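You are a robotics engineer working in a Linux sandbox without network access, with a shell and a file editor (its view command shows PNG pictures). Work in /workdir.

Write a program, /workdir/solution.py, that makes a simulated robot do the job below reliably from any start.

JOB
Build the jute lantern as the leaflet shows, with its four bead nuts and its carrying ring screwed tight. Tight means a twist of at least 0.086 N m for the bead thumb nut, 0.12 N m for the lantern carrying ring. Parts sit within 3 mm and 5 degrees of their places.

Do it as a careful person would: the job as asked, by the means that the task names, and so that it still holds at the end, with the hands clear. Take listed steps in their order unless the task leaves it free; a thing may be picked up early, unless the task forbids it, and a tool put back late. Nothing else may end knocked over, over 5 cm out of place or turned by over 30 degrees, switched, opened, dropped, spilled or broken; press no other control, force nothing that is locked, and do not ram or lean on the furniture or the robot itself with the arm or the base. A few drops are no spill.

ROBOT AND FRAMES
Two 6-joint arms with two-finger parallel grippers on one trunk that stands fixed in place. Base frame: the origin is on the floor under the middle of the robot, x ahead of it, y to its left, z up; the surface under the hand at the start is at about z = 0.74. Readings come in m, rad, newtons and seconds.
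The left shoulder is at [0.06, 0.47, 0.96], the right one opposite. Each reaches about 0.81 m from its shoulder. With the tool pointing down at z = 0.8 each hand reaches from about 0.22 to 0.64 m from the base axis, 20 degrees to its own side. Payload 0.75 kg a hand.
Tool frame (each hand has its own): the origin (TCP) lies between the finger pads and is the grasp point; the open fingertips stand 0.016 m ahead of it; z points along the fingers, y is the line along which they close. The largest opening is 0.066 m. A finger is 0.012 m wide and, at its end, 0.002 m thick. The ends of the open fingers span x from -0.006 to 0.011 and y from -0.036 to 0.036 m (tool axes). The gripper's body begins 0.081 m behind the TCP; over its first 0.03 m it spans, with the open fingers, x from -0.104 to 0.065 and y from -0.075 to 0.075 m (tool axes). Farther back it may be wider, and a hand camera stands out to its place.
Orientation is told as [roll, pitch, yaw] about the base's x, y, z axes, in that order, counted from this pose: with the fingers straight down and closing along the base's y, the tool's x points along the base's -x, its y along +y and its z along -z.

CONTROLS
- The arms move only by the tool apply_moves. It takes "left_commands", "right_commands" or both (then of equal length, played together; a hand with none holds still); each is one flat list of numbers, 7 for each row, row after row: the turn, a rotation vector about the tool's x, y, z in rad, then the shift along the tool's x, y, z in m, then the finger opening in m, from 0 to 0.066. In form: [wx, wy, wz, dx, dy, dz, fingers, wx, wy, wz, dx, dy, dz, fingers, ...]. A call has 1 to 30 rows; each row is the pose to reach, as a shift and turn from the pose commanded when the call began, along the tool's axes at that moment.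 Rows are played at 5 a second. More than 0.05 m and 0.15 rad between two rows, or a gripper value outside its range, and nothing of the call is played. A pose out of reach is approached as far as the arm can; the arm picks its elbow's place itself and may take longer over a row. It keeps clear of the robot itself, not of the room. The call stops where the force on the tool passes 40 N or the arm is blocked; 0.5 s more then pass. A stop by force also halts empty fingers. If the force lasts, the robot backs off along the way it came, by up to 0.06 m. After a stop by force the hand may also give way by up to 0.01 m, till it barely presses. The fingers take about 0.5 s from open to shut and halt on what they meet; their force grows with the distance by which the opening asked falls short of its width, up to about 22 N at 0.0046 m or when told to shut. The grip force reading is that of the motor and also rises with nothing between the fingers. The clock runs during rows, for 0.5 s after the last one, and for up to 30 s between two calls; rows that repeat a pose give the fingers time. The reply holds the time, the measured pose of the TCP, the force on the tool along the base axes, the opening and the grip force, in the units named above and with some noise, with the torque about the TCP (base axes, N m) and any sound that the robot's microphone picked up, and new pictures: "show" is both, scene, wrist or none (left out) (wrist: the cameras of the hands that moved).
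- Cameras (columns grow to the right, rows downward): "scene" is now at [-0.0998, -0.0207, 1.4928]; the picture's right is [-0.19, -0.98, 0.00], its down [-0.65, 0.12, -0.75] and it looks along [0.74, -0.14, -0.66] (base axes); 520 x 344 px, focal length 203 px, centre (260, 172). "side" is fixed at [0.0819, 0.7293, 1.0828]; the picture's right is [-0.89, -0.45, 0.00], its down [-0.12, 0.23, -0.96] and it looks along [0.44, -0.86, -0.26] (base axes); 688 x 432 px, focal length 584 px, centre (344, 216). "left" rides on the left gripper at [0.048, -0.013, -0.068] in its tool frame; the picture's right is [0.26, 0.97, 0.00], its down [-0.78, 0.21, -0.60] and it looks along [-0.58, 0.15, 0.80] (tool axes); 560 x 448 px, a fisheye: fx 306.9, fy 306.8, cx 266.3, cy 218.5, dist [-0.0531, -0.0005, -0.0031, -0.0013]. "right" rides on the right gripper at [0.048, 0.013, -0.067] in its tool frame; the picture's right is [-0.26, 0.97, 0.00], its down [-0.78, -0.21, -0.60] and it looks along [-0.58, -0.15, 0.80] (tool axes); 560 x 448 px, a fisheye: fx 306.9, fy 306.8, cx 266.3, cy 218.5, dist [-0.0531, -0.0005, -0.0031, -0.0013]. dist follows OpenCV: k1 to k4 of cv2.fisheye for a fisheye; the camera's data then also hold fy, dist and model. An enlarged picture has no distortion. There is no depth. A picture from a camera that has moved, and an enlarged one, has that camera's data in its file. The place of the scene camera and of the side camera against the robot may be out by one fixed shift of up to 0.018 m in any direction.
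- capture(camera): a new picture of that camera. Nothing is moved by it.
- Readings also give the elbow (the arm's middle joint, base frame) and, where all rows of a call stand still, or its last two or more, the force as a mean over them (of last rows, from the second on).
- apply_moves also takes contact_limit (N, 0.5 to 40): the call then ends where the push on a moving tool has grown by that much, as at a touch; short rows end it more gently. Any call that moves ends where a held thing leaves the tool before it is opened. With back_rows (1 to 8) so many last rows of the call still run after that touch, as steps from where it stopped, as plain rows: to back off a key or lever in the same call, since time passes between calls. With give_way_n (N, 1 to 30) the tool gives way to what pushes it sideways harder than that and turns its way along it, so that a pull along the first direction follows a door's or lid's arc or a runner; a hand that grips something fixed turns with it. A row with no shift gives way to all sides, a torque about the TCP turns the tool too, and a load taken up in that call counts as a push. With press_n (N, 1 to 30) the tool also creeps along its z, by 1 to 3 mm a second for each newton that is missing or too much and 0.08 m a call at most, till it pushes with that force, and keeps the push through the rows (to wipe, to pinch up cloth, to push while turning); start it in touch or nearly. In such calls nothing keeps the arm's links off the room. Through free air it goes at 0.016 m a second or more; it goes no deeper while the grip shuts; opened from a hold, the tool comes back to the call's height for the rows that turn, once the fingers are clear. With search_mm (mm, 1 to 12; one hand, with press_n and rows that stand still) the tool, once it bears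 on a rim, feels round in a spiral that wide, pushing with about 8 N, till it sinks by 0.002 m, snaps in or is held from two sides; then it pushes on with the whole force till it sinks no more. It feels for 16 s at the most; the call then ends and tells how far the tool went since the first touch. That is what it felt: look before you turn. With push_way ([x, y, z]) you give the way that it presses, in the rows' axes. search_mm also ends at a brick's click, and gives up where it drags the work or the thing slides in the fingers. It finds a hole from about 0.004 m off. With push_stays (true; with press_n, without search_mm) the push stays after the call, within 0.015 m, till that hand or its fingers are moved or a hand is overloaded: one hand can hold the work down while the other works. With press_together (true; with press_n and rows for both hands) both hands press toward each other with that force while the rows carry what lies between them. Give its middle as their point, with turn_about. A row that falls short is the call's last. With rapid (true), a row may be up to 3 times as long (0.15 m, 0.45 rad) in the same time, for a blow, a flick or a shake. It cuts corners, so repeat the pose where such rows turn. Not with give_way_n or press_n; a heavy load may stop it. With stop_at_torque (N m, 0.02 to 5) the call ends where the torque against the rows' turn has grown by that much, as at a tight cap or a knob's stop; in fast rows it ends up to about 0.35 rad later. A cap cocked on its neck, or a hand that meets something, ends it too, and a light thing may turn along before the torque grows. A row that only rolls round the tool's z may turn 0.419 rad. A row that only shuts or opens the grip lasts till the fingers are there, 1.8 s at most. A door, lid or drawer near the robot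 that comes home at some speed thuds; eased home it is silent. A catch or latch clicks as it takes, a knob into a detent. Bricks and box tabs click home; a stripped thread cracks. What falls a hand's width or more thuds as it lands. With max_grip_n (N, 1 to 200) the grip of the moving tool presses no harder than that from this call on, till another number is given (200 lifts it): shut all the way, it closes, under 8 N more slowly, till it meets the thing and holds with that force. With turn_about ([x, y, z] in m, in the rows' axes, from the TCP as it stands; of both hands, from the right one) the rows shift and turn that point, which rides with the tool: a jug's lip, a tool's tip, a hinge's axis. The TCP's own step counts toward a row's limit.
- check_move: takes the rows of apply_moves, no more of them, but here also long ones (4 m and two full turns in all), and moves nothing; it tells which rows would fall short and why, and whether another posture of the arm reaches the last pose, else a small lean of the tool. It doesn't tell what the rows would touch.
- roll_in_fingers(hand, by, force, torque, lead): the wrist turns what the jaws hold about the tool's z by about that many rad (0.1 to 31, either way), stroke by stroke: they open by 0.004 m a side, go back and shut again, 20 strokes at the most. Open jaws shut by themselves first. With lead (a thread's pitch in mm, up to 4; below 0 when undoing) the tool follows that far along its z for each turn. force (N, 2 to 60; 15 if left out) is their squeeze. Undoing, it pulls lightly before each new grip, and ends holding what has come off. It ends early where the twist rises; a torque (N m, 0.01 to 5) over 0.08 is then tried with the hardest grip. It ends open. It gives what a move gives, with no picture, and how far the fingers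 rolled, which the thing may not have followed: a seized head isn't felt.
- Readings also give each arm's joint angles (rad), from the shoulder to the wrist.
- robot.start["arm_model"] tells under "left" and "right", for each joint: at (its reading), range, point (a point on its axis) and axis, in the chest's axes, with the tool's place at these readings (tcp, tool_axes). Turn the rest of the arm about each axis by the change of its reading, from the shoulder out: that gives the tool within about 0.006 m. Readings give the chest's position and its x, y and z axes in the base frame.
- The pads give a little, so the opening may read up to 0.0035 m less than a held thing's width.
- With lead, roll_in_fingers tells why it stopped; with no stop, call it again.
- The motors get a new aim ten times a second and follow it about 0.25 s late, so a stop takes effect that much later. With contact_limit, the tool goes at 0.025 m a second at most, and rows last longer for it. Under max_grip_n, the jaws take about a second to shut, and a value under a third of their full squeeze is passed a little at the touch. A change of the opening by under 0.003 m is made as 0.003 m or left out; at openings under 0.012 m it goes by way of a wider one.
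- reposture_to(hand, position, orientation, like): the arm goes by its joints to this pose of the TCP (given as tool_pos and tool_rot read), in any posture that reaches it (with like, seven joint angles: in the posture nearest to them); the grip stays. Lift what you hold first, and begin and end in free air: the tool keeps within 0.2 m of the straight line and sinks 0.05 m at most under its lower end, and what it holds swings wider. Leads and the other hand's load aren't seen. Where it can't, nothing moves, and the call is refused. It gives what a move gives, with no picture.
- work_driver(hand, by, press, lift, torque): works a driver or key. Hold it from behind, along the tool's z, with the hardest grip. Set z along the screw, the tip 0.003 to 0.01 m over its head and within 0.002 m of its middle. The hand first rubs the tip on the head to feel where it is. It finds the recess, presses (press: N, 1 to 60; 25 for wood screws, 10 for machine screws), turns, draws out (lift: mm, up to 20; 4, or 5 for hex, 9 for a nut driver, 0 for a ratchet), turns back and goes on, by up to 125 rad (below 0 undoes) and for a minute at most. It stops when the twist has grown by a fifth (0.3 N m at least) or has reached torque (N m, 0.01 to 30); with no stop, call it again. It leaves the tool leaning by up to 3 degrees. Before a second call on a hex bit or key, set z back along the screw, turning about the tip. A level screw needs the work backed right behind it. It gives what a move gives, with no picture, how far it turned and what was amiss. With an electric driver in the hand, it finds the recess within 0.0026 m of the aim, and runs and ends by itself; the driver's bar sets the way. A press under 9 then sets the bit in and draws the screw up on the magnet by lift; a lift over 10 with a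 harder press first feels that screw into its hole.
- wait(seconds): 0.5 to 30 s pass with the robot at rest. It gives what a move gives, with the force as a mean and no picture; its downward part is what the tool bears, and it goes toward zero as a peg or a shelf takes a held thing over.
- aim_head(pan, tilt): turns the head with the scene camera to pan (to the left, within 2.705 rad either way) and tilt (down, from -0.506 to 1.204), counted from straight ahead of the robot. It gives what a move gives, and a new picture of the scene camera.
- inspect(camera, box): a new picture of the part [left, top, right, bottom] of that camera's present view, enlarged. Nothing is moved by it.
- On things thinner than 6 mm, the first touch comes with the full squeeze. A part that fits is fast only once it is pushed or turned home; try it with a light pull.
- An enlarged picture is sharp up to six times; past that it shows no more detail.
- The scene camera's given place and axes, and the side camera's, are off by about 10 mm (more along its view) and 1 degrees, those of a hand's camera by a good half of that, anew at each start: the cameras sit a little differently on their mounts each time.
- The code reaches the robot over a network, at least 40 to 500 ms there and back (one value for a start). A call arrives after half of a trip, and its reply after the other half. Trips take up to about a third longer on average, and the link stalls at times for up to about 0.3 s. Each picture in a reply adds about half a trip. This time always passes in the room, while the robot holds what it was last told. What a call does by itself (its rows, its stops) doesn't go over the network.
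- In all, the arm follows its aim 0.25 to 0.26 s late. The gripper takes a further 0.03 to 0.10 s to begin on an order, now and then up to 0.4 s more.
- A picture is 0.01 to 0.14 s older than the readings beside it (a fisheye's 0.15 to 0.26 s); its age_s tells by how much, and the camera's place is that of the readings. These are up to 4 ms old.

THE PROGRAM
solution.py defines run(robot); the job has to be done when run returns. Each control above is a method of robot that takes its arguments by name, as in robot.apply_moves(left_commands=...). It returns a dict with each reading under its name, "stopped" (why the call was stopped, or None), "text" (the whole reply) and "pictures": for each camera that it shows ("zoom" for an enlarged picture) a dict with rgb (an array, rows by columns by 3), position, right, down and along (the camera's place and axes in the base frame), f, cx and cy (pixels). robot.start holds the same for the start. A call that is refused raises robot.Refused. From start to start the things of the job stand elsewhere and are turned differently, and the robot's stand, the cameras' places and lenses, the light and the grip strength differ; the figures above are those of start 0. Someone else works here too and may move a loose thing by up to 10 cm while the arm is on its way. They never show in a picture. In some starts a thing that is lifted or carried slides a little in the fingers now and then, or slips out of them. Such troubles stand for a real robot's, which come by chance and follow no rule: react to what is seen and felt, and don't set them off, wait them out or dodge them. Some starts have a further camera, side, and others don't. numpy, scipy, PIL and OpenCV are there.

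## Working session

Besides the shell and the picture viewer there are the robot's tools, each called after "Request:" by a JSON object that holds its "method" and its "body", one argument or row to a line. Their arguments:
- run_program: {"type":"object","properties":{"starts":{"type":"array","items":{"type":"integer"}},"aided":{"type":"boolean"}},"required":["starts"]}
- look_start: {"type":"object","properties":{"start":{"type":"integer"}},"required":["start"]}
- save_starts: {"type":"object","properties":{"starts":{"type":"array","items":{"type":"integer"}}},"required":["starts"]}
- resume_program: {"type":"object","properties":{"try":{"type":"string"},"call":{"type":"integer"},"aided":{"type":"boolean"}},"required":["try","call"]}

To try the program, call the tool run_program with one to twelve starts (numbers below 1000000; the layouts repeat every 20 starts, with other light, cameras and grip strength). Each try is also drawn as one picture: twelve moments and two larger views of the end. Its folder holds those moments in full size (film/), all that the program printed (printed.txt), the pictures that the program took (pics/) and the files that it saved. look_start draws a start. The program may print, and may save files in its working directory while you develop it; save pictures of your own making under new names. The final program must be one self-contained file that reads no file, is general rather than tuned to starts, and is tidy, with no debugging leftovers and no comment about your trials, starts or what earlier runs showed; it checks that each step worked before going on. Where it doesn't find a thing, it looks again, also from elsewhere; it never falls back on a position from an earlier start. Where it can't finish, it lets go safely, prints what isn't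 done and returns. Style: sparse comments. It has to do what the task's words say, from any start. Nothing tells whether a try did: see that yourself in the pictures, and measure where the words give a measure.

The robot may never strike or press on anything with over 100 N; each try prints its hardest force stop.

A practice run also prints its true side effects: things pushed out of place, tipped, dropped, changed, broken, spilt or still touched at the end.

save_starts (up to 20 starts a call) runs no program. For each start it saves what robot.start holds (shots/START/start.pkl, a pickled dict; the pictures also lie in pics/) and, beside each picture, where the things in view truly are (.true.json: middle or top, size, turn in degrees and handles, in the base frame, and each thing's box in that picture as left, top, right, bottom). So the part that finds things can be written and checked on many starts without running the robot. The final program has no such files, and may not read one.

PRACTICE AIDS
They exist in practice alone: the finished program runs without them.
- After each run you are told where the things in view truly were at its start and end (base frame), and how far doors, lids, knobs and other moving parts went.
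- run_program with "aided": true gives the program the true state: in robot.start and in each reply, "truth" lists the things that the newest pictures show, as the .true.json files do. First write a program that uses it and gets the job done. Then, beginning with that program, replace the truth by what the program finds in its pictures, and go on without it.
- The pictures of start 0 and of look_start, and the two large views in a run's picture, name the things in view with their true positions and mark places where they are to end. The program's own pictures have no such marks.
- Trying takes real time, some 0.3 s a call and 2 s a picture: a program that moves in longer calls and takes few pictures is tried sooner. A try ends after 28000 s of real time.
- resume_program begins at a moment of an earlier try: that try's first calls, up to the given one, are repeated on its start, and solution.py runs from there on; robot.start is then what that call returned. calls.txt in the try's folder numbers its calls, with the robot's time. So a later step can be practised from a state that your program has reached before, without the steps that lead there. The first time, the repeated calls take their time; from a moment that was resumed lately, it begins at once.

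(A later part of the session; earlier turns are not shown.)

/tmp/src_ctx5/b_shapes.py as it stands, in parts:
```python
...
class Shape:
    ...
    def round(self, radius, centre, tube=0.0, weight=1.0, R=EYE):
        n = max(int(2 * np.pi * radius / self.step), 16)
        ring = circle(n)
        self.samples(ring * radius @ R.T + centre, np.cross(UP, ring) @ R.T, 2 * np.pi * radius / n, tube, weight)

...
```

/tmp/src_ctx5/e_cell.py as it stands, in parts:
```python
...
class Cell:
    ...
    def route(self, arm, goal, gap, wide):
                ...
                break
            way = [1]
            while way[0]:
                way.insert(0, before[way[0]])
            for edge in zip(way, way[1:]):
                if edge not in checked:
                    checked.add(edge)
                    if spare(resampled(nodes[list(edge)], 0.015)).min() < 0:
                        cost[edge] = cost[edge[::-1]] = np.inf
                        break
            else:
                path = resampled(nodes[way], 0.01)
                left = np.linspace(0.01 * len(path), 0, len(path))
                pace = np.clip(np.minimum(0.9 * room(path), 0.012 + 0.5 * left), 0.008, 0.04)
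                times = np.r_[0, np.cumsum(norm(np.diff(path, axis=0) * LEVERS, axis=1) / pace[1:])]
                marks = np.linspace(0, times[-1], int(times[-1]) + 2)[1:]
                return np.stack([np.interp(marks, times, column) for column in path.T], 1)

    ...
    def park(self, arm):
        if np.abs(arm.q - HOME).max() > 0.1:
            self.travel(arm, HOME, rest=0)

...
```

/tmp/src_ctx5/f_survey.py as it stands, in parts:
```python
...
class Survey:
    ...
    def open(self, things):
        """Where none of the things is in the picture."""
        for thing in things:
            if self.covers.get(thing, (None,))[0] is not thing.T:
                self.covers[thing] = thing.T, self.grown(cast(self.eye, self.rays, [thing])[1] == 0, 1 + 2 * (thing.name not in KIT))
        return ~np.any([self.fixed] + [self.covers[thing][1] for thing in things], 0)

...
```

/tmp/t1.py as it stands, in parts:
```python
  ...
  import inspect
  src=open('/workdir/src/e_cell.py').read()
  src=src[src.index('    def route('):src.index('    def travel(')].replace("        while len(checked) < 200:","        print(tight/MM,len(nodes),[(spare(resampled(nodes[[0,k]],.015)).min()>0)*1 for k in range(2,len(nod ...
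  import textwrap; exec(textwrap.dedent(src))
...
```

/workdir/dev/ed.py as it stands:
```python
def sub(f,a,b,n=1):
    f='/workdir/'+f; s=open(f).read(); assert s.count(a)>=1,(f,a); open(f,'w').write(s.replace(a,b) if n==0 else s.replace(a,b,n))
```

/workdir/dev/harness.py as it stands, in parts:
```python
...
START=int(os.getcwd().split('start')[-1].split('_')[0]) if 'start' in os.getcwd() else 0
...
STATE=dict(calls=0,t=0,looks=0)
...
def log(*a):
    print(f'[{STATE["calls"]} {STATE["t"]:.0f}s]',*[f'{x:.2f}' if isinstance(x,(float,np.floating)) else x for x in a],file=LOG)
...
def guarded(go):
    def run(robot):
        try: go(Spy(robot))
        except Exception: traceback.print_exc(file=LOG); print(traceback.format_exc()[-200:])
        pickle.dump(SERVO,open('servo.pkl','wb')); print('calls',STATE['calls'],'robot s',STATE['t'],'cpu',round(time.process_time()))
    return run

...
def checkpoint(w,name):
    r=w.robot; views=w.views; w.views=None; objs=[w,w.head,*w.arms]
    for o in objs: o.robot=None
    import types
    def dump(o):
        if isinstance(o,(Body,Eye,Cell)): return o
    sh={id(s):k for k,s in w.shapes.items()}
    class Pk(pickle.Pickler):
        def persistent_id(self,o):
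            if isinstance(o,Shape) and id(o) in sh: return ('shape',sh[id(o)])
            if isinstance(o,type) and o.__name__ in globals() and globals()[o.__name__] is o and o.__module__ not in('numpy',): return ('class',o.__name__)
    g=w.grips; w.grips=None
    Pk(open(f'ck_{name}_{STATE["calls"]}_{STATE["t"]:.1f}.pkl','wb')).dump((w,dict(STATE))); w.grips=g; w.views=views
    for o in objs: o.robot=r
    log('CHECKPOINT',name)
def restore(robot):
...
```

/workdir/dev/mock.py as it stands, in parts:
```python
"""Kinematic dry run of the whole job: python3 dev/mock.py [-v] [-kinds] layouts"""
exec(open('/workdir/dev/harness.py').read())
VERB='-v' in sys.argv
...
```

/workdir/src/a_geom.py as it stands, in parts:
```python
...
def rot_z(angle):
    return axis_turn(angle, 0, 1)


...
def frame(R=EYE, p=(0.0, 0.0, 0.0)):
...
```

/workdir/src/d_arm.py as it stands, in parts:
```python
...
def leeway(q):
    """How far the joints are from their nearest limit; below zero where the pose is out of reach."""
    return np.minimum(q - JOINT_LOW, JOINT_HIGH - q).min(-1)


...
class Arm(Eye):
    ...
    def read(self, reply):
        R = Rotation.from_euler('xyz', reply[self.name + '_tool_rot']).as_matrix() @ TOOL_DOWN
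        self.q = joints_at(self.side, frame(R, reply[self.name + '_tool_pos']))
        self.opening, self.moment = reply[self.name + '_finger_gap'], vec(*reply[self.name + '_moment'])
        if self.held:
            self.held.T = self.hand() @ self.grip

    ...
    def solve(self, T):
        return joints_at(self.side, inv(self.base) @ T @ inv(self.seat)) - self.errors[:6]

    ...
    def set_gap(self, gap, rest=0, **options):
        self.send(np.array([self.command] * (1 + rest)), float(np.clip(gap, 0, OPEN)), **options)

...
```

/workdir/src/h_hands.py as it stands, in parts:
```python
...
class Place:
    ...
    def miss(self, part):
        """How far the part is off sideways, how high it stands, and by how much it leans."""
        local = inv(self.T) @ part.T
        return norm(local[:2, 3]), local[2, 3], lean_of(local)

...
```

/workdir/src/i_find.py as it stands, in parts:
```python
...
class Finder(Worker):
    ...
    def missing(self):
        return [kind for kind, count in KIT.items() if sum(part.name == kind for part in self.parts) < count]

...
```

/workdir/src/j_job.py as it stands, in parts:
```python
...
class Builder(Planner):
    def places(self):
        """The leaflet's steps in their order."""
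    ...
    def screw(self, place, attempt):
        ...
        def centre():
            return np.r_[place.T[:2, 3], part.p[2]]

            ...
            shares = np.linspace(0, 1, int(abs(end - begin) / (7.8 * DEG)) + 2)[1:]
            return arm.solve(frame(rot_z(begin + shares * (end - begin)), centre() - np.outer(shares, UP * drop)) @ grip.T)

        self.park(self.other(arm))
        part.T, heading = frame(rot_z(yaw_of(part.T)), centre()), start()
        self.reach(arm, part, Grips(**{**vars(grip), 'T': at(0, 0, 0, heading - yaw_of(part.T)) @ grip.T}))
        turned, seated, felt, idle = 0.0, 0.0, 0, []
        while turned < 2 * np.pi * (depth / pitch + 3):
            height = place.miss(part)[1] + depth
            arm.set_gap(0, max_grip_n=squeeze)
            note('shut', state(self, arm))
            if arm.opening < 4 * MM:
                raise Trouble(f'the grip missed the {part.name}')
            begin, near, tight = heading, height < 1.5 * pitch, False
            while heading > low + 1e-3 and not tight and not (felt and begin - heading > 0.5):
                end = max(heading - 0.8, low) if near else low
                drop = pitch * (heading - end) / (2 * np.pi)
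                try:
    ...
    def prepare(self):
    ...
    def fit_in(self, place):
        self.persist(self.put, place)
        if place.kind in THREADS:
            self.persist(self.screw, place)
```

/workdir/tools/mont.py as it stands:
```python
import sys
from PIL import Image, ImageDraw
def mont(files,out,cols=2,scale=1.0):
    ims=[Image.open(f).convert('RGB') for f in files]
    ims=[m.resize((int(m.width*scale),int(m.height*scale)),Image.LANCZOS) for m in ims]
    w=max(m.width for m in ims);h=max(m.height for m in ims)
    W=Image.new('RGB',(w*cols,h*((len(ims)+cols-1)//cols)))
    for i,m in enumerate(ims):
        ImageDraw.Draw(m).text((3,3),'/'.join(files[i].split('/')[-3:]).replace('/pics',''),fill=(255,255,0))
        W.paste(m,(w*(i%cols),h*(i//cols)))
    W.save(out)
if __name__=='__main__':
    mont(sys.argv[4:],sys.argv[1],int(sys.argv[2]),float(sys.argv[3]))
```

```bash
cd /workdir; python3 - <<'E'
exec(open('/workdir/dev/ed.py').read())
sub('src/e_cell.py',"while len(checked) < 200:","while len(checked) < 500:")
sub('src/e_cell.py',"""                        cost[edge] = cost[edge[::-1]] = np.inf
""","""                        cost[edge] = cost[edge[::-1]] = np.inf
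                        cost[edge, :] += 0.004
""")
s=open('src/j_job.py').read()
s=s.replace("""            height = place.miss(part)[1] + depth
            arm.set_gap(0, max_grip_n=squeeze)""","""            height, headings = place.miss(part)[1] + depth, np.linspace(high, low, 60)
            headings = headings[leeway(arm.solve(frame(rot_z(headings), centre()) @ grip.T)) > -0.02]
            high, low = headings[[0, -1]] if len(headings) > 30 else (high, low)
            arm.set_gap(0, max_grip_n=squeeze)""")
open('src/j_job.py','w').write(s)
E
sed -i 's/< 200:"/< 500:"/' /tmp/t1.py; sed -i '/for t in w.obstacles(a): $/,$d' /tmp/t1.py; time python3 /tmp/t1.py 16 13 2>&1 | tail -30
cat > solution.py <<'E'
exec(open('/workdir/dev/harness.py').read())
MODES={70:('post','plate','roof','ring'),64:('post','plate','roof','ring'),77:('post','plate','nut'),60:('post','plate','nut')}
def go(robot):
    w,name=restore(robot)
    if not w:
        w=Builder(robot); w.prepare(); log('missing',w.missing()); checkpoint(w,'0'); name='0'
    for n,place in enumerate(w.places()):
        if n<int(name) or place.kind not in MODES.get(START,[place.kind]): continue
        if STATE['t']>1250: break
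        log('STEP',n,place.kind); w.fit_in(place); checkpoint(w,str(n+1))
    for a in w.arms: w.park(a)
run=guarded(go)
E
python3 - <<'E'
exec(open('/workdir/dev/ed.py').read())
sub('dev/harness.py',"r=w.robot; views=w.views; w.views=None;","r=w.robot; views=w.views,w.surveys,w.overviews; w.views=None; w.surveys=w.overviews=[];")
sub('dev/harness.py',"w.grips=g; w.views=views","w.grips=g; w.views,w.surveys,w.overviews=views")
sub('dev/harness.py',"print('calls',STATE['calls'],'robot s',STATE['t'],'cpu',round(time.process_time()))","print('calls',STATE['calls'],'robot s',STATE['t'],'cpu',round(time.process_time()),'MB',__import__('resource').getrusage(0).ru_maxrss//1024)")
E
df -h /workdir | tail -1; du -sh runs; free -m
```

```text
16 socket at [-114.  383.    0.]
13 socket at [-106.  388.    0.]
/dev/vda        252G  3.2G   78G   4% /
1.8G	runs
               total        used        free      shared  buff/cache   available
Mem:            3984         377        3433          13         402        3607
Swap:              0           0           0
real	0m24.878s
user	0m24.569s
sys	0m0.296s
```

Request:
{"method": "run_program", "body": {
  "starts": [70,64,77,60,66,67,69,73,76]
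}}

```text
start 70: the program ran to its end; ended at 829 s after 475 calls; force stops 0; side effects: ln roof is still touched; picture: runs/016_start70/film.png
truly, at the start (base frame, m): brass candle socket middle [0.304, 0.162, 0.758], turned 35.0 degrees; battery candle middle [0.495, -0.505, 0.777], turned 107.0 degrees; grooved lantern post middle [0.325, 0.005, 0.802], turned 90.0 degrees; grooved lantern post middle [0.325, -0.06, 0.802], turned 180.0 degrees; grooved lantern post middle [0.325, -0.33, 0.802], turned 90.0 degrees; grooved lantern post middle [0.325, -0.395, 0.802], turned 180.0 degrees; rosette panel middle [0.435, 0.14, 0.8], turned -90.0 degrees; rosette panel middle [0.535, -0.53, 0.8], turned -90.0 degrees; lattice panel middle [0.435, -0.53, 0.8], turned -90.0 degrees; lattice panel middle [0.535, 0.14, 0.8], turned -90.0 degrees; lantern top plate middle [0.49, -0.005, 0.761], turned -90.0 degrees; lantern roof middle [0.49, -0.385, 0.787], turned -90.0 degrees; bead thumb nut middle [0.282, -0.054, 0.756], turned 174.0 degrees; bead thumb nut middle [0.376, -0.35, 0.756], turned 25.0 degrees; bead thumb nut middle [0.383, -0.424, 0.756], turned 162.0 degrees; bead thumb nut middle [0.343, -0.447, 0.756], turned 36.0 degrees
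truly, at the end (base frame, m): brass candle socket middle [0.304, 0.162, 0.758], turned 35.0 degrees; battery candle middle [0.495, -0.505, 0.777], turned 107.0 degrees; grooved lantern post middle [0.409, -0.241, 0.814], turned -90.0 degrees; grooved lantern post middle [0.408, -0.15, 0.814], turned -90.0 degrees; grooved lantern post middle [0.5, -0.149, 0.814], turned -179.0 degrees; grooved lantern post middle [0.501, -0.241, 0.814], turned 90.0 degrees; rosette panel middle [0.435, 0.14, 0.8], turned -90.0 degrees; rosette panel middle [0.535, -0.53, 0.8], turned -90.0 degrees; lattice panel middle [0.435, -0.53, 0.8], turned -90.0 degrees; lattice panel middle [0.535, 0.14, 0.8], turned -90.0 degrees; lantern top plate middle [0.455, -0.195, 0.871], turned -180.0 degrees; lantern roof middle [0.49, -0.385, 0.788], turned -93.0 degrees; bead thumb nut middle [0.282, -0.054, 0.756], turned 174.0 degrees; bead thumb nut middle [0.376, -0.35, 0.756], turned 25.0 degrees; bead thumb nut middle [0.383, -0.424, 0.756], turned 162.0 degrees; bead thumb nut middle [0.343, -0.447, 0.756], turned 36.0 degrees
t_in
    self.persist(self.put, place)
    ~~~~~~~~~~~~^^^^^^^^^^^^^^^^^
  File "/workdir/src/j_job.py", line 257, in persist
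    raise Trouble(str(last))
<run_path>.Trouble: the grip missed the roof

calls 475 robot s 828.7 cpu 60 MB 238

start 64: the program ran to its end; ended at 849 s after 494 calls; force stops 0; side effects: ln roof is still touched; picture: runs/016_start64/film.png
truly, at the start (base frame, m): brass candle socket middle [0.318, 0.289, 0.758], turned -17.0 degrees; battery candle middle [0.399, -0.422, 0.777], turned 87.0 degrees; grooved lantern post middle [0.325, 0.105, 0.802], turned 90.0 degrees; grooved lantern post middle [0.325, 0.04, 0.802], turned -180.0 degrees; grooved lantern post middle [0.325, -0.23, 0.802], turned 90.0 degrees; grooved lantern post middle [0.325, -0.295, 0.802], turned -180.0 degrees; rosette panel middle [0.435, 0.24, 0.8], turned -90.0 degrees; rosette panel middle [0.535, -0.43, 0.8], turned -90.0 degrees; lattice panel middle [0.435, -0.43, 0.8], turned -90.0 degrees; lattice panel middle [0.535, 0.24, 0.8], turned -90.0 degrees; lantern top plate middle [0.49, 0.095, 0.761], turned -90.0 degrees; lantern roof middle [0.486, -0.259, 0.787], turned -170.0 degrees; bead thumb nut middle [0.289, -0.081, 0.756], turned 90.0 degrees; bead thumb nut middle [0.282, -0.168, 0.756], turned 173.0 degrees; bead thumb nut middle [0.375, -0.319, 0.756], turned 107.0 degrees; bead thumb nut middle [0.266, -0.282, 0.756], turned -115.0 degrees
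truly, at the end (base frame, m): brass candle socket middle [0.318, 0.289, 0.758], turned -17.0 degrees; battery candle middle [0.399, -0.422, 0.777], turned 87.0 degrees; grooved lantern post middle [0.408, -0.141, 0.814], turned 0.0 degrees; grooved lantern post middle [0.408, -0.049, 0.814], turned -180.0 degrees; grooved lantern post middle [0.5, -0.049, 0.814], turned 180.0 degrees; grooved lantern post middle [0.5, -0.141, 0.814], turned 90.0 degrees; rosette panel middle [0.435, 0.24, 0.8], turned -90.0 degrees; rosette panel middle [0.535, -0.43, 0.8], turned -90.0 degrees; lattice panel middle [0.435, -0.43, 0.8], turned -90.0 degrees; lattice panel middle [0.535, 0.24, 0.8], turned -90.0 degrees; lantern top plate middle [0.455, -0.095, 0.871], turned -180.0 degrees; lantern roof middle [0.488, -0.258, 0.788], turned -170.0 degrees; bead thumb nut middle [0.289, -0.081, 0.756], turned 90.0 degrees; bead thumb nut middle [0.282, -0.168, 0.756], turned 173.0 degrees; bead thumb nut middle [0.375, -0.319, 0.756], turned 107.0 degrees; bead thumb nut middle [0.266, -0.282, 0.756], turned -115.0 degrees
t_in
    self.persist(self.put, place)
    ~~~~~~~~~~~~^^^^^^^^^^^^^^^^^
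  File "/workdir/src/j_job.py", line 257, in persist
    raise Trouble(str(last))
<run_path>.Trouble: the grip missed the roof

calls 494 robot s 848.5 cpu 59 MB 238

start 77: the program ran to its end; ended at 66 s after 59 calls; force stops 0; side effects: none; picture: runs/016_start77/film.png
truly, at the start (base frame, m): brass candle socket middle [0.312, 0.372, 0.758], turned 97.0 degrees; battery candle middle [0.356, -0.28, 0.777], turned 178.0 degrees; grooved lantern post middle [0.325, 0.205, 0.802], turned 90.0 degrees; grooved lantern post middle [0.325, 0.14, 0.802], turned 180.0 degrees; grooved lantern post middle [0.325, -0.13, 0.802], turned 90.0 degrees; grooved lantern post middle [0.325, -0.195, 0.802], turned 180.0 degrees; rosette panel middle [0.435, 0.34, 0.8], turned -90.0 degrees; rosette panel middle [0.535, -0.33, 0.8], turned -90.0 degrees; lattice panel middle [0.435, -0.33, 0.8], turned -90.0 degrees; lattice panel middle [0.535, 0.34, 0.8], turned -90.0 degrees; lantern top plate middle [0.49, 0.195, 0.761], turned -90.0 degrees; lantern roof middle [0.49, -0.185, 0.787], turned -90.0 degrees; bead thumb nut middle [0.381, 0.198, 0.756], turned 106.0 degrees; bead thumb nut middle [0.274, -0.068, 0.756], turned -133.0 degrees; bead thumb nut middle [0.279, -0.194, 0.756], turned -140.0 degrees; bead thumb nut middle [0.294, -0.235, 0.756], turned 1.0 degrees
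truly, at the end (base frame, m): brass candle socket middle [0.312, 0.372, 0.758], turned 97.0 degrees; battery candle middle [0.356, -0.28, 0.777], turned 178.0 degrees; grooved lantern post middle [0.325, 0.205, 0.802], turned 90.0 degrees; grooved lantern post middle [0.325, 0.14, 0.802], turned 180.0 degrees; grooved lantern post middle [0.325, -0.13, 0.802], turned 90.0 degrees; grooved lantern post middle [0.325, -0.195, 0.802], turned 180.0 degrees; rosette panel middle [0.435, 0.34, 0.8], turned -90.0 degrees; rosette panel middle [0.535, -0.33, 0.8], turned -90.0 degrees; lattice panel middle [0.435, -0.33, 0.8], turned -90.0 degrees; lattice panel middle [0.535, 0.34, 0.8], turned -90.0 degrees; lantern top plate middle [0.49, 0.195, 0.761], turned -90.0 degrees; lantern roof middle [0.49, -0.185, 0.787], turned -90.0 degrees; bead thumb nut middle [0.381, 0.198, 0.756], turned 106.0 degrees; bead thumb nut middle [0.274, -0.068, 0.756], turned -133.0 degrees; bead thumb nut middle [0.279, -0.194, 0.756], turned -140.0 degrees; bead thumb nut middle [0.294, -0.235, 0.756], turned 1.0 degrees
^^^
  File "/workdir/src/h_hands.py", line 55, in tune
    raise Trouble(f'the {arm.name} hand camera does not make out the base')
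<run_path>.Trouble: the right hand camera does not make out the base

calls 59 robot s 65.3 cpu 10 MB 226

start 60: the program ran to its end; ended at 1385 s after 1005 calls; force stops 0; side effects: none; picture: runs/016_start60/film.png
truly, at the start (base frame, m): brass candle socket middle [0.438, 0.308, 0.758], turned 70.0 degrees; battery candle middle [0.337, -0.33, 0.777], turned -174.0 degrees; grooved lantern post middle [0.375, 0.155, 0.802], turned 90.0 degrees; grooved lantern post middle [0.375, 0.09, 0.802], turned 180.0 degrees; grooved lantern post middle [0.375, -0.18, 0.802], turned 90.0 degrees; grooved lantern post middle [0.375, -0.245, 0.802], turned 180.0 degrees; rosette panel middle [0.485, 0.29, 0.8], turned -90.0 degrees; rosette panel middle [0.585, -0.38, 0.8], turned -90.0 degrees; lattice panel middle [0.485, -0.38, 0.8], turned -90.0 degrees; lattice panel middle [0.585, 0.29, 0.8], turned -90.0 degrees; lantern top plate middle [0.54, 0.145, 0.761], turned -90.0 degrees; lantern roof middle [0.54, -0.235, 0.787], turned -90.0 degrees; bead thumb nut middle [0.337, -0.248, 0.756], turned 143.0 degrees; bead thumb nut middle [0.323, 0.111, 0.756], turned 65.0 degrees; bead thumb nut middle [0.307, -0.171, 0.752], turned 49.0 degrees; bead thumb nut middle [0.339, -0.104, 0.756], turned 103.0 degrees
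truly, at the end (base frame, m): brass candle socket middle [0.438, 0.308, 0.758], turned 70.0 degrees; battery candle middle [0.337, -0.33, 0.777], turned -174.0 degrees; grooved lantern post middle [0.459, 0.002, 0.814], turned -91.0 degrees; grooved lantern post middle [0.552, 0.001, 0.814], turned -90.0 degrees; grooved lantern post middle [0.459, -0.09, 0.814], turned 89.0 degrees; grooved lantern post middle [0.551, -0.091, 0.814], turned 89.0 degrees; rosette panel middle [0.485, 0.29, 0.8], turned -90.0 degrees; rosette panel middle [0.585, -0.38, 0.8], turned -90.0 degrees; lattice panel middle [0.485, -0.38, 0.8], turned -90.0 degrees; lattice panel middle [0.585, 0.29, 0.8], turned -90.0 degrees; lantern top plate middle [0.505, -0.044, 0.871], turned 180.0 degrees; lantern roof middle [0.54, -0.235, 0.787], turned -90.0 degrees; bead thumb nut middle [0.551, -0.091, 0.882], turned -84.0 degrees; bead thumb nut middle [0.323, 0.111, 0.756], turned 65.0 degrees; bead thumb nut middle [0.552, 0.001, 0.882], turned -113.0 degrees; bead thumb nut middle [0.339, -0.104, 0.756], turned 103.0 degrees
calls 1005 robot s 1385.0 cpu 85 MB 239

start 66: the program ran to its end; ended at 1292 s after 1058 calls; force stops 0; side effects: ln panel2 is still touched; picture: runs/016_start66/film.png
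truly, at the start (base frame, m): brass candle socket middle [0.406, 0.264, 0.758], turned 32.0 degrees; battery candle middle [0.626, -0.409, 0.777], turned 117.0 degrees; grooved lantern post middle [0.375, 0.105, 0.802], turned 90.0 degrees; grooved lantern post middle [0.375, 0.04, 0.802], turned 180.0 degrees; grooved lantern post middle [0.375, -0.23, 0.802], turned 90.0 degrees; grooved lantern post middle [0.375, -0.295, 0.802], turned 180.0 degrees; rosette panel middle [0.485, 0.24, 0.8], turned -90.0 degrees; rosette panel middle [0.585, -0.43, 0.8], turned -90.0 degrees; lattice panel middle [0.485, -0.43, 0.8], turned -90.0 degrees; lattice panel middle [0.585, 0.24, 0.8], turned -90.0 degrees; lantern top plate middle [0.54, 0.095, 0.761], turned -90.0 degrees; lantern roof middle [0.54, -0.285, 0.787], turned -90.0 degrees; bead thumb nut middle [0.423, 0.127, 0.756], turned -133.0 degrees; bead thumb nut middle [0.334, -0.296, 0.756], turned 72.0 degrees; bead thumb nut middle [0.297, -0.063, 0.75], turned 100.0 degrees; bead thumb nut middle [0.33, -0.21, 0.756], turned -51.0 degrees
truly, at the end (base frame, m): brass candle socket middle [0.504, -0.092, 0.775], turned -135.0 degrees; battery candle middle [0.504, -0.089, 0.798], turned 16.0 degrees; grooved lantern post middle [0.458, -0.134, 0.823], turned 0.0 degrees; grooved lantern post middle [0.459, -0.043, 0.815], turned -88.0 degrees; grooved lantern post middle [0.551, -0.043, 0.815], turned 180.0 degrees; grooved lantern post middle [0.551, -0.134, 0.822], turned 90.0 degrees; rosette panel middle [0.459, -0.088, 0.821], turned -90.0 degrees; rosette panel middle [0.551, -0.088, 0.821], turned -90.0 degrees; lattice panel middle [0.445, -0.046, 0.926], turned 5.0 degrees; lattice panel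 middle [0.585, 0.24, 0.8], turned -90.0 degrees; lantern top plate middle [0.54, 0.095, 0.761], turned -90.0 degrees; lantern roof middle [0.54, -0.285, 0.787], turned -90.0 degrees; bead thumb nut middle [0.423, 0.127, 0.756], turned -133.0 degrees; bead thumb nut middle [0.334, -0.296, 0.756], turned 72.0 degrees; bead thumb nut middle [0.297, -0.063, 0.75], turned 100.0 degrees; bead thumb nut middle [0.33, -0.21, 0.756], turned -51.0 degrees
rsist(self.put, place)
    ~~~~~~~~~~~~^^^^^^^^^^^^^^^^^
  File "/workdir/src/j_job.py", line 257, in persist
    raise Trouble(str(last))
<run_path>.Trouble: no hand can bring the panel to its place

calls 1058 robot s 1290.0 cpu 133 MB 244

start 67: the program ran to its end; ended at 1172 s after 834 calls; force stops 0; side effects: ln panel0 is still touched; picture: runs/016_start67/film.png
truly, at the start (base frame, m): brass candle socket middle [0.532, 0.187, 0.758], turned 162.0 degrees; battery candle middle [0.654, -0.466, 0.773], turned -81.0 degrees; grooved lantern post middle [0.375, 0.005, 0.802], turned 90.0 degrees; grooved lantern post middle [0.375, -0.06, 0.802], turned -180.0 degrees; grooved lantern post middle [0.375, -0.33, 0.802], turned 90.0 degrees; grooved lantern post middle [0.375, -0.395, 0.802], turned -180.0 degrees; rosette panel middle [0.485, 0.14, 0.8], turned -90.0 degrees; rosette panel middle [0.585, -0.53, 0.8], turned -90.0 degrees; lattice panel middle [0.485, -0.53, 0.8], turned -90.0 degrees; lattice panel middle [0.585, 0.14, 0.8], turned -90.0 degrees; lantern top plate middle [0.54, -0.005, 0.761], turned -90.0 degrees; lantern roof middle [0.54, -0.385, 0.787], turned -90.0 degrees; bead thumb nut middle [0.453, -0.291, 0.756], turned 126.0 degrees; bead thumb nut middle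 [0.445, -0.336, 0.756], turned -44.0 degrees; bead thumb nut middle [0.317, -0.257, 0.756], turned 58.0 degrees; bead thumb nut middle [0.336, 0.034, 0.756], turned 64.0 degrees
truly, at the end (base frame, m): brass candle socket middle [0.506, -0.196, 0.77], turned -148.0 degrees; battery candle middle [0.507, -0.196, 0.793], turned 39.0 degrees; grooved lantern post middle [0.459, -0.241, 0.814], turned -91.0 degrees; grooved lantern post middle [0.459, -0.149, 0.814], turned -88.0 degrees; grooved lantern post middle [0.551, -0.149, 0.814], turned -180.0 degrees; grooved lantern post middle [0.552, -0.241, 0.814], turned 90.0 degrees; rosette panel middle [0.461, -0.194, 0.93], turned -91.0 degrees; rosette panel middle [0.552, -0.195, 0.816], turned 90.0 degrees; lattice panel middle [0.485, -0.53, 0.8], turned -90.0 degrees; lattice panel middle [0.585, 0.14, 0.8], turned -90.0 degrees; lantern top plate middle [0.54, -0.005, 0.761], turned -90.0 degrees; lantern roof middle [0.54, -0.385, 0.787], turned -90.0 degrees; bead thumb nut middle [0.453, -0.291, 0.756], turned 126.0 degrees; bead thumb nut middle [0.445, -0.336, 0.756], turned -44.0 degrees; bead thumb nut middle [0.317, -0.257, 0.756], turned 58.0 degrees; bead thumb nut middle [0.336, 0.034, 0.756], turned 64.0 degrees
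rsist(self.put, place)
    ~~~~~~~~~~~~^^^^^^^^^^^^^^^^^
  File "/workdir/src/j_job.py", line 257, in persist
    raise Trouble(str(last))
<run_path>.Trouble: no hand can bring the panel to its place

calls 834 robot s 1171.6 cpu 120 MB 249

start 69: the program ran to its end; ended at 1273 s after 820 calls; force stops 0; side effects: none; picture: runs/016_start69/film.png
truly, at the start (base frame, m): brass candle socket middle [0.411, 0.255, 0.756], turned 133.0 degrees; battery candle middle [0.375, -0.405, 0.777], turned 113.0 degrees; grooved lantern post middle [0.375, 0.055, 0.802], turned 90.0 degrees; grooved lantern post middle [0.375, -0.01, 0.802], turned -180.0 degrees; grooved lantern post middle [0.375, -0.28, 0.802], turned 90.0 degrees; grooved lantern post middle [0.375, -0.345, 0.802], turned -180.0 degrees; rosette panel middle [0.485, 0.19, 0.8], turned -90.0 degrees; rosette panel middle [0.585, -0.48, 0.8], turned -90.0 degrees; lattice panel middle [0.485, -0.48, 0.8], turned -90.0 degrees; lattice panel middle [0.585, 0.19, 0.8], turned -90.0 degrees; lantern top plate middle [0.54, 0.045, 0.761], turned -90.0 degrees; lantern roof middle [0.527, -0.324, 0.787], turned 89.0 degrees; bead thumb nut middle [0.297, 0.056, 0.75], turned 90.0 degrees; bead thumb nut middle [0.328, -0.103, 0.756], turned 16.0 degrees; bead thumb nut middle [0.319, -0.383, 0.756], turned -94.0 degrees; bead thumb nut middle [0.321, -0.482, 0.756], turned 24.0 degrees
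truly, at the end (base frame, m): brass candle socket middle [0.505, -0.146, 0.77], turned 102.0 degrees; battery candle middle [0.505, -0.145, 0.793], turned -67.0 degrees; grooved lantern post middle [0.458, -0.191, 0.814], turned 0.0 degrees; grooved lantern post middle [0.458, -0.099, 0.814], turned -90.0 degrees; grooved lantern post middle [0.55, -0.099, 0.814], turned 180.0 degrees; grooved lantern post middle [0.55, -0.192, 0.814], turned 90.0 degrees; rosette panel middle [0.459, -0.146, 0.816], turned -90.0 degrees; rosette panel middle [0.55, -0.147, 0.816], turned 90.0 degrees; lattice panel middle [0.504, -0.098, 0.816], turned -180.0 degrees; lattice panel middle [0.503, -0.192, 0.816], turned 179.0 degrees; lantern top plate middle [0.505, -0.145, 0.871], turned 0.0 degrees; lantern roof middle [0.527, -0.324, 0.787], turned 89.0 degrees; bead thumb nut middle [0.297, 0.056, 0.75], turned 90.0 degrees; bead thumb nut middle [0.328, -0.103, 0.756], turned 16.0 degrees; bead thumb nut middle [0.319, -0.383, 0.756], turned -94.0 degrees; bead thumb nut middle [0.321, -0.482, 0.756], turned 24.0 degrees
calls 820 robot s 1272.7 cpu 121 MB 257

start 73: the program ran to its end; ended at 1279 s after 768 calls; force stops 0; side effects: none; picture: runs/016_start73/film.png
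truly, at the start (base frame, m): brass candle socket middle [0.399, 0.243, 0.758], turned 4.0 degrees; battery candle middle [0.347, -0.555, 0.768], turned 26.0 degrees; grooved lantern post middle [0.375, 0.055, 0.802], turned 90.0 degrees; grooved lantern post middle [0.375, -0.01, 0.802], turned 180.0 degrees; grooved lantern post middle [0.375, -0.28, 0.802], turned 90.0 degrees; grooved lantern post middle [0.375, -0.345, 0.802], turned 180.0 degrees; rosette panel middle [0.485, 0.19, 0.8], turned -90.0 degrees; rosette panel middle [0.585, -0.48, 0.8], turned -90.0 degrees; lattice panel middle [0.485, -0.48, 0.8], turned -90.0 degrees; lattice panel middle [0.585, 0.19, 0.8], turned -90.0 degrees; lantern top plate middle [0.54, 0.045, 0.761], turned -90.0 degrees; lantern roof middle [0.54, -0.335, 0.787], turned -90.0 degrees; bead thumb nut middle [0.296, -0.199, 0.75], turned -96.0 degrees; bead thumb nut middle [0.317, 0.103, 0.756], turned -44.0 degrees; bead thumb nut middle [0.434, -0.31, 0.756], turned 57.0 degrees; bead thumb nut middle [0.34, -0.117, 0.756], turned -88.0 degrees
truly, at the end (base frame, m): brass candle socket middle [0.507, -0.143, 0.77], turned 34.0 degrees; battery candle middle [0.507, -0.143, 0.793], turned -114.0 degrees; grooved lantern post middle [0.459, -0.19, 0.814], turned 0.0 degrees; grooved lantern post middle [0.46, -0.098, 0.814], turned -89.0 degrees; grooved lantern post middle [0.552, -0.098, 0.814], turned 180.0 degrees; grooved lantern post middle [0.551, -0.19, 0.814], turned 90.0 degrees; rosette panel middle [0.46, -0.144, 0.816], turned -90.0 degrees; rosette panel middle [0.552, -0.144, 0.816], turned 90.0 degrees; lattice panel middle [0.507, -0.097, 0.816], turned 0.0 degrees; lattice panel middle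 [0.506, -0.19, 0.816], turned 180.0 degrees; lantern top plate middle [0.54, 0.045, 0.761], turned -90.0 degrees; lantern roof middle [0.54, -0.335, 0.787], turned -90.0 degrees; bead thumb nut middle [0.296, -0.199, 0.75], turned -96.0 degrees; bead thumb nut middle [0.317, 0.103, 0.756], turned -44.0 degrees; bead thumb nut middle [0.434, -0.31, 0.756], turned 57.0 degrees; bead thumb nut middle [0.34, -0.117, 0.756], turned -88.0 degrees
calls 768 robot s 1278.5 cpu 109 MB 256

start 76: the program ran to its end; ended at 105 s after 82 calls; force stops 0; side effects: none; picture: runs/016_start76/film.png
truly, at the start (base frame, m): brass candle socket middle [0.441, 0.238, 0.758], turned 126.0 degrees; battery candle middle [0.414, -0.401, 0.777], turned -47.0 degrees; grooved lantern post middle [0.425, 0.055, 0.802], turned 90.0 degrees; grooved lantern post middle [0.425, -0.01, 0.802], turned 180.0 degrees; grooved lantern post middle [0.425, -0.28, 0.802], turned 90.0 degrees; grooved lantern post middle [0.425, -0.345, 0.802], turned 180.0 degrees; rosette panel middle [0.535, 0.19, 0.8], turned -90.0 degrees; rosette panel middle [0.635, -0.48, 0.8], turned -90.0 degrees; lattice panel middle [0.535, -0.48, 0.8], turned -90.0 degrees; lattice panel middle [0.635, 0.19, 0.8], turned -90.0 degrees; lantern top plate middle [0.59, 0.045, 0.761], turned -90.0 degrees; lantern roof middle [0.556, -0.336, 0.787], turned -113.0 degrees; bead thumb nut middle [0.356, -0.033, 0.752], turned 101.0 degrees; bead thumb nut middle [0.47, 0.087, 0.756], turned -6.0 degrees; bead thumb nut middle [0.425, -0.102, 0.756], turned 169.0 degrees; bead thumb nut middle [0.384, 0.076, 0.756], turned -162.0 degrees
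truly, at the end (base frame, m): brass candle socket middle [0.441, 0.238, 0.758], turned 126.0 degrees; battery candle middle [0.414, -0.401, 0.777], turned -47.0 degrees; grooved lantern post middle [0.425, 0.055, 0.802], turned 90.0 degrees; grooved lantern post middle [0.425, -0.01, 0.802], turned 180.0 degrees; grooved lantern post middle [0.425, -0.28, 0.802], turned 90.0 degrees; grooved lantern post middle [0.425, -0.345, 0.802], turned 180.0 degrees; rosette panel middle [0.535, 0.19, 0.8], turned -90.0 degrees; rosette panel middle [0.635, -0.48, 0.8], turned -90.0 degrees; lattice panel middle [0.535, -0.48, 0.8], turned -90.0 degrees; lattice panel middle [0.635, 0.19, 0.8], turned -90.0 degrees; lantern top plate middle [0.59, 0.045, 0.761], turned -90.0 degrees; lantern roof middle [0.556, -0.336, 0.787], turned -113.0 degrees; bead thumb nut middle [0.356, -0.033, 0.752], turned 101.0 degrees; bead thumb nut middle [0.47, 0.087, 0.756], turned -6.0 degrees; bead thumb nut middle [0.425, -0.102, 0.756], turned 169.0 degrees; bead thumb nut middle [0.384, 0.076, 0.756], turned -162.0 degrees
^^^^
  File "/workdir/src/h_hands.py", line 55, in tune
    raise Trouble(f'the {arm.name} hand camera does not make out the base')
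<run_path>.Trouble: the left hand camera does not make out the base

calls 82 robot s 103.9 cpu 13 MB 226
```

```bash
cd /workdir; W=150 tools/lg 016_start77 'look1 ' 30; W=150 tools/lg 016_start76 'look1 ' 60 | grep look; for s in 70 64 60 67 66 69 73; do echo $s; grep -E "FOUND post|EXAMINED post|GONE post" runs/016_start$s/log.txt | sed -E 's/\[ +/[/g; s/ +/ /g; s/lean\[[^]]*\]//; s/([0-9])\.([0-9])[0-9]+/\1.\2/g' | cut -c1-90 | awk '{printf "%s; ", $0} END {print ""}' | sed -E 's/\[[0-9]+ [0-9]+s\] //g; s/post //g'; done
```

```text
[7 6s] look1 q=0.7 s[0.5 -0.4 0.5 -8.6 -12.3 1.5] base [0 0.1 0] 0.1s
[9 6s] look2 q=0.6 s[0 0 0 0 0 0] base [0 0.2 0] 0.0s
[11 6s] look3 q=0.6 s[0 0 0 0 0.0 0] base [0 0.2 0] 0.1s
[12 6s] FOUND panel 0.8 0.7 0.6 p[-20.2 334.9 2.0] lean[0 0] yaw-0.1
[13 6s] FOUND panel 0.7 0.7 0.6 p[-20.1 -335.1 1.9] lean[0 0] yaw0.0
[14 6s] FOUND panel 0.7 0.7 0.7 p[79.6 -334.9 1.9] lean[0.1 0] yaw0.3
[15 6s] FOUND panel 0.8 0.6 0.7 p[80.0 335.1 1.9] lean[0 0] yaw-0.0
[16 6s] FOUND plate 0.8 0.8 0.8 p[35.7 190.4 7.3] lean[0.4 0] yaw0.1
[17 6s] FOUND roof 0.8 0.9 1.0 p[35.8 -190.1 -0.3] lean[0 0] yaw-0.0
[18 6s] FOUND post 0.8 0.8 0.9 p[-129.8 -200.2 0] lean[-0.1 0] yaw-179.9
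[19 6s] FOUND post 0.8 0.8 0.9 p[-129.7 -135.3 0] lean[-0.2 0.1] yaw89.4
[20 6s] FOUND post 0.7 0.7 0.9 p[-129.8 135.2 0] lean[-0.2 -0.1] yaw-179.1
[21 6s] FOUND post 0.8 0.6 0.9 p[-129.7 200.5 -0.1] lean[-0.2 -0.2] yaw90.7
[22 6s] FOUND socket 0.8 0.7 1.0 p[-142.6 367.4 -0.5] lean[-0.1 0] yaw0.0
[23 6s] FOUND candle 0.8 0.9 1.0 p[-98.0 -285.7 -0.3] lean[-1.0 0.6] yaw0.0
[24 6s] FOUND nut 0.8 0.8 1.0 p[-176.1 -199.1 7.5] lean[-0.8 0.5] yaw0.0
[25 6s] FOUND nut 0.8 0.7 1.0 p[-161.0 -240.1 7.4] lean[-1.1 0.8] yaw0.0
[26 6s] FOUND nut 0.8 0.7 1.0 p[-181.3 -72.9 8.0] lean[-1.0 0] yaw0.0
[27 6s] FOUND nut 0.8 0.6 1.0 p[-73.7 193.2 7.5] lean[-2.3 -1.1] yaw0.0
[30 26s] look4 q=0.6 r[1.3 0.2 1.8 2.0 -12.8 -16.4] base [0.1 0.2 0] 0.2s
[34 32s] look5 q=0.0 r[0 0 0 0 0 0] base [0.1 0.2 0] 0.0s
[38 38s] look6 q=0.0 r[0 0 0 0 0 0] base [0.1 0.2 0] 0.1s
[42 43s] look7 q=0.0 r[0 0 0 0 0 0] base [0.1 0.2 0] 0.1s
[46 50s] look8 q=0.0 r[0 0 0 0 0 0] base [0.1 0.2 0] 0.1s
[50 56s] look9 q=0.0 r[0 0 0 0 0 0] base [0.1 0.2 0] 0.0s
[54 60s] look10 q=0.0 r[0 0 0 0 0 0] base [0.1 0.2 0] 0.1s
[58 65s] look11 q=0.0 r[0 0 0 0 0 0] base [0.1 0.2 0] 0.0s
 w=Builder(robot); w.prepare(); log('missing',w.missing()); checkpoint(w,'0'); name='0'
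<run_path>.Trouble: the right hand camera does not make out the base
[7 7s] look1 q=0.7 s[0.1 -0.2 0 -6.5 -1.9 2.0] base [0 0.1 -0.1] 0.1s
[9 7s] look2 q=0.6 s[0 0 0 0.0 0 0] base [0 0.2 -0.1] 0.1s
[11 7s] look3 q=0.6 s[0 0 0 0 0 0] base [0 0.2 -0.1] 0.1s
[31 29s] look4 q=0.6 r[1.2 0 0.4 3.5 -8.8 -15.2] base [0 0.3 -0.1] 0.2s
[35 34s] look5 q=0.7 r[-0.2 0 0 0.7 0.5 -0.6] base [0 0.3 0] 0.1s
[39 42s] look6 q=0.8 r[-0.1 0.4 0 1.2 1.3 0.6] base [0 0.2 0] 0.2s
[43 48s] look7 q=0.7 r[0 0.0 0 -0.1 -0.2 0.1] base [0 0.1 0] 0.1s
[47 55s] look8 q=0.8 r[0 0 0 -0.2 0 0] base [0 0.1 0] 0.1s
[53 70s] look9 q=0.3 l[1.1 0 4.1 -13.8 26.4 -33.9] base [0 0.1 0] 0.2s
[57 74s] look10 q=0.1 l[0 0 0 0 0 0] base [0 0.1 0] 0.1s
[61 80s] look11 q=0.1 l[0 0 0 0 0 0] base [0 0.1 0] 0.3s
[65 85s] look12 q=0.1 l[0 0 0 0 0 0] base [0 0.1 0] 0.3s
[69 88s] look13 q=0.1 l[0 0 0 0 0 0] base [0 0.2 0] 0.3s
[73 93s] look14 q=0.1 l[0 0 0 0 0 0] base [0 0.2 0] 0.1s
[77 98s] look15 q=0.1 l[0 0 0 0 0 0] base [0 0.1 0] 0.4s
[81 104s] look16 q=0.1 l[0 0 0 0 0 0] base [0 0.1 -0.1] 0.2s
70
FOUND 0.7 0.8 0.9 p[-130.0 -135.3 -0. ]  yaw90.1; FOUND 0.7 0.7 0.9 p[-130.1 -200.2 0.0]  yaw179.5; FOUND 0.7 0.7 0.9 p[-130.1 200.0 0.0]  yaw90.3; FOUND 0.7 0.7 0.9 p[-130.0 134.9 0.0]  yaw-180.0; EXAMINED p[-129.9 -135.3 -0.0]  yaw90.1; EXAMINED p[-130.0 -200.3 0.0]  yaw-179.7; EXAMINED p[-129.7 135.1 0.0]  yaw-178.6; EXAMINED p[-130.1 200.4 0.1]  yaw-179.2; 
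64
FOUND 0.8 0.8 0.9 p[-129.9 -200.2 -0.0]  yaw179.9; FOUND 0.8 0.8 0.9 p[-129.7 -135.5 -0.0]  yaw89.6; FOUND 0.7 0.7 0.8 p[-129.8 134.8 -0.0]  yaw179.7; FOUND 0.7 0.6 0.9 p[-129.8 200.4 -0.0]  yaw90.9; EXAMINED p[-129.6 -135.5 -0.0]  yaw89.7; EXAMINED p[-129.7 -200.3 -0.0]  yaw-179.9; EXAMINED p[-129.7 135.0 -0.0]  yaw-89.5; EXAMINED p[-129.7 200.6 -0.0]  yaw91.1; 
60
FOUND 0.8 0.8 0.9 p[-129.8 -200.3 -0.0]  yaw179.8; FOUND 0.8 0.8 0.9 p[-129.7 -135.4 -0.0]  yaw89.7; FOUND 0.7 0.7 0.8 p[-129.7 134.9 -0.0]  yaw-179.6; FOUND 0.7 0.7 0.9 p[-129.6 200.3 -0.0]  yaw90.9; EXAMINED p[-129.6 135.0 -0.0]  yaw90.4; EXAMINED p[-129.6 -200.4 -0.0]  yaw179.9; EXAMINED p[-129.5 200.5 -0.1]  yaw91.1; EXAMINED p[-129.4 -135.5 -0.0]  yaw-0.5; 
67
FOUND 0.8 0.8 0.9 p[-129.9 -200.4 -0.0]  yaw179.9; FOUND 0.8 0.7 0.9 p[-129.8 -135.3 -0.0]  yaw90.0; FOUND 0.7 0.7 0.8 p[-130.0 200.0 0.0]  yaw90.4; FOUND 0.7 0.7 0.9 p[-130.0 134.9 0.0]  yaw179.4; EXAMINED p[-129.6 -135.4 -0.0]  yaw90.1; EXAMINED p[-129.7 -200.6 0.0]  yaw179.9; EXAMINED p[-129.9 135.0 0.0]  yaw179.1; EXAMINED p[-129.9 199.6 0.1 ]  yaw176.2; 
66
FOUND 0.8 0.8 0.9 p[-130.0 -200.1 -0. ]  yaw-180.0; FOUND 0.8 0.8 0.8 p[-130.0 -135.1 -0.0]  yaw89.8; FOUND 0.6 0.7 0.8 p[-130.1 135.4 0.0]  yaw-178.2; FOUND 0.7 0.6 0.9 p[-130.0 200.3 -0.0]  yaw90.7; EXAMINED p[-129.9 -135.2 -0.0]  yaw89.8; EXAMINED p[-129.9 -200.2 0.0]  yaw-179.9; EXAMINED p[-132.4 133.5 -0.0]  yaw-152.3; GONE [-128.2 134.1 -0.7] 0.9 0.8; FOUND 0.6 0.7 0.8 p[-130.0 135.1 0.0]  yaw-179.5; EXAMINED p[-129.9 135.0 0.0]  yaw-179.8; EXAMINED p[-129.9 200.4 -0.0]  yaw91.1; 
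69
FOUND 0.7 0.8 0.9 p[-130.0 -200.3 0.0]  yaw179.7; FOUND 0.7 0.8 0.9 p[-130.0 -135.3 0. ]  yaw89.7; FOUND 0.8 0.8 0.9 p[-130.1 134.9 0.0]  yaw179.7; FOUND 0.7 0.7 0.9 p[-130.1 200.3 -0. ]  yaw90.9; EXAMINED p[-129.8 -135.3 -0. ]  yaw90.1; EXAMINED p[-129.9 -200.5 0.0]  yaw-179.7; EXAMINED p[-130.0 135.0 0.0]  yaw-179.8; EXAMINED p[-130.1 200.5 -0.0]  yaw91.0; 
73
FOUND 0.8 0.8 0.9 p[-130.1 -135.2 -0. ]  yaw90.0; FOUND 0.8 0.8 0.8 p[-130.1 -200.3 0.0]  yaw-179.9; FOUND 0.8 0.7 0.8 p[-130.1 134.9 0.0]  yaw-180.0; FOUND 0.7 0.7 0.9 p[-130.1 200.2 -0.0]  yaw90.6; EXAMINED p[-129.9 -135.3 -0. ]  yaw90.0; EXAMINED p[-129.9 -200.3 0.0]  yaw-179.8; EXAMINED p[-130.1 135.1 0.0]  yaw-179.6; EXAMINED p[-129.9 200.3 -0.0]  yaw90.8; 
```

```bash
cd /workdir; grep -n -B3 "EXAMINED post" runs/016_start60/log.txt | grep look | cut -c1-120; ls runs/016_start77/looks | head -20; python3 tools/mont.py /tmp/a.png 2 0.7 runs/016_start77/looks/00{4,5}.jpg runs/016_start76/looks/0{09,10}.jpg
```

```text
36-[79 92s] look15 q=0.73 s[ 0.   -0.    0.    0.   -0.09 -0.02] base [ 0.04  0.21 -0.03] 0.0s
38-[83 101s] look16 q=0.74 l[-0.02  0.06 -0.02 -0.03  0.06 -0.08] s[-0.    0.02 -0.01  0.36  0.18  0.19] base [ 0.04  0.
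84-[173 222s] look31 q=0.72 s[-0.01 -0.01 -0.   -0.05  0.06 -0.1 ] base [ 0.19 -0.22  0.57] 0.0s
86-[176 229s] look32 q=0.72 r[-0.01  0.03  0.01  0.1   0.01 -0.2 ] s[ 0.    0.01  0.02  0.22 -0.18  0.08] base [ 0.2  -0
124-[256 323s] look44 q=0.72 s[-0.    0.   -0.   -0.01 -0.02 -0.03] base [0.59 0.29 0.23] 0.0s
126-[259 330s] look45 q=0.71 l[ 0.01  0.   -0.01  0.02 -0.08  0.  ] s[ 0.    0.   -0.01  0.11  0.06  0.03] base [0.59 0.
161-[326 413s] look56 q=0.71 s[-0.    0.   -0.    0.02  0.01 -0.03] base [ 0.54 -0.16  0.17] 0.1s
162-[329 420s] look57 q=0.74 r[-0.03  0.02 -0.   -0.11 -0.06 -0.25] s[-0.    0.    0.01  0.13 -0.05 -0.01] base [ 0.55 -
001.jpg
002.jpg
003.jpg
004.jpg
005.jpg
006.jpg
007.jpg
008.jpg
009.jpg
010.jpg
011.jpg
```

View /tmp/a.png

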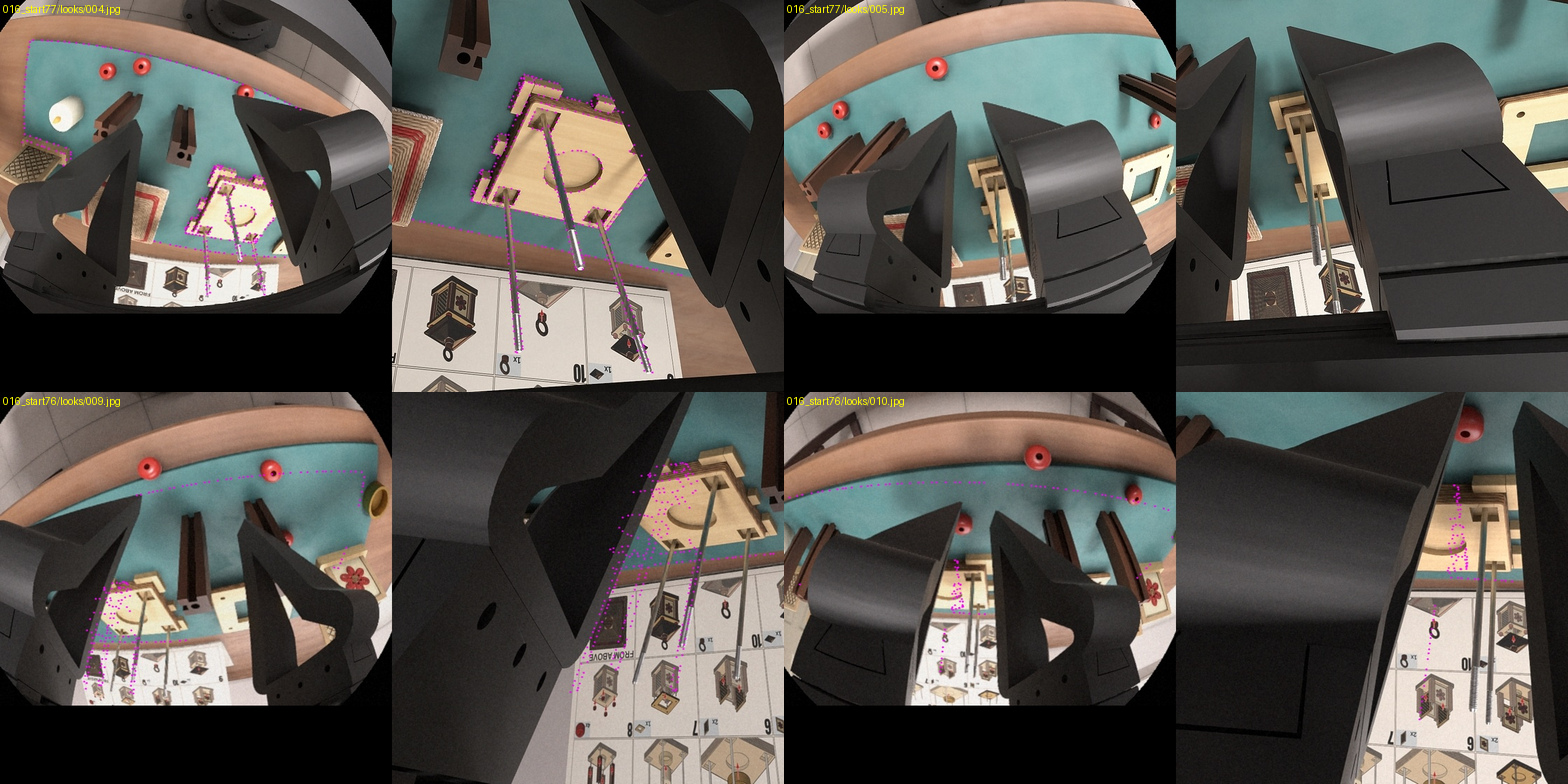

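```bash
cd /workdir; python3 tools/mont.py /tmp/a.png 1 0.8 runs/016_start60/looks/0{16,57}.jpg; cat runs/016_start*/log.txt | grep -o " q=[0-9.]*" | cut -c4-6 | sort | uniq -c
```

```text
      7 0.0
      7 0.1
      3 0.2
      4 0.3
     19 0.4
     26 0.5
    130 0.6
    618 0.7
     76 0.8
```

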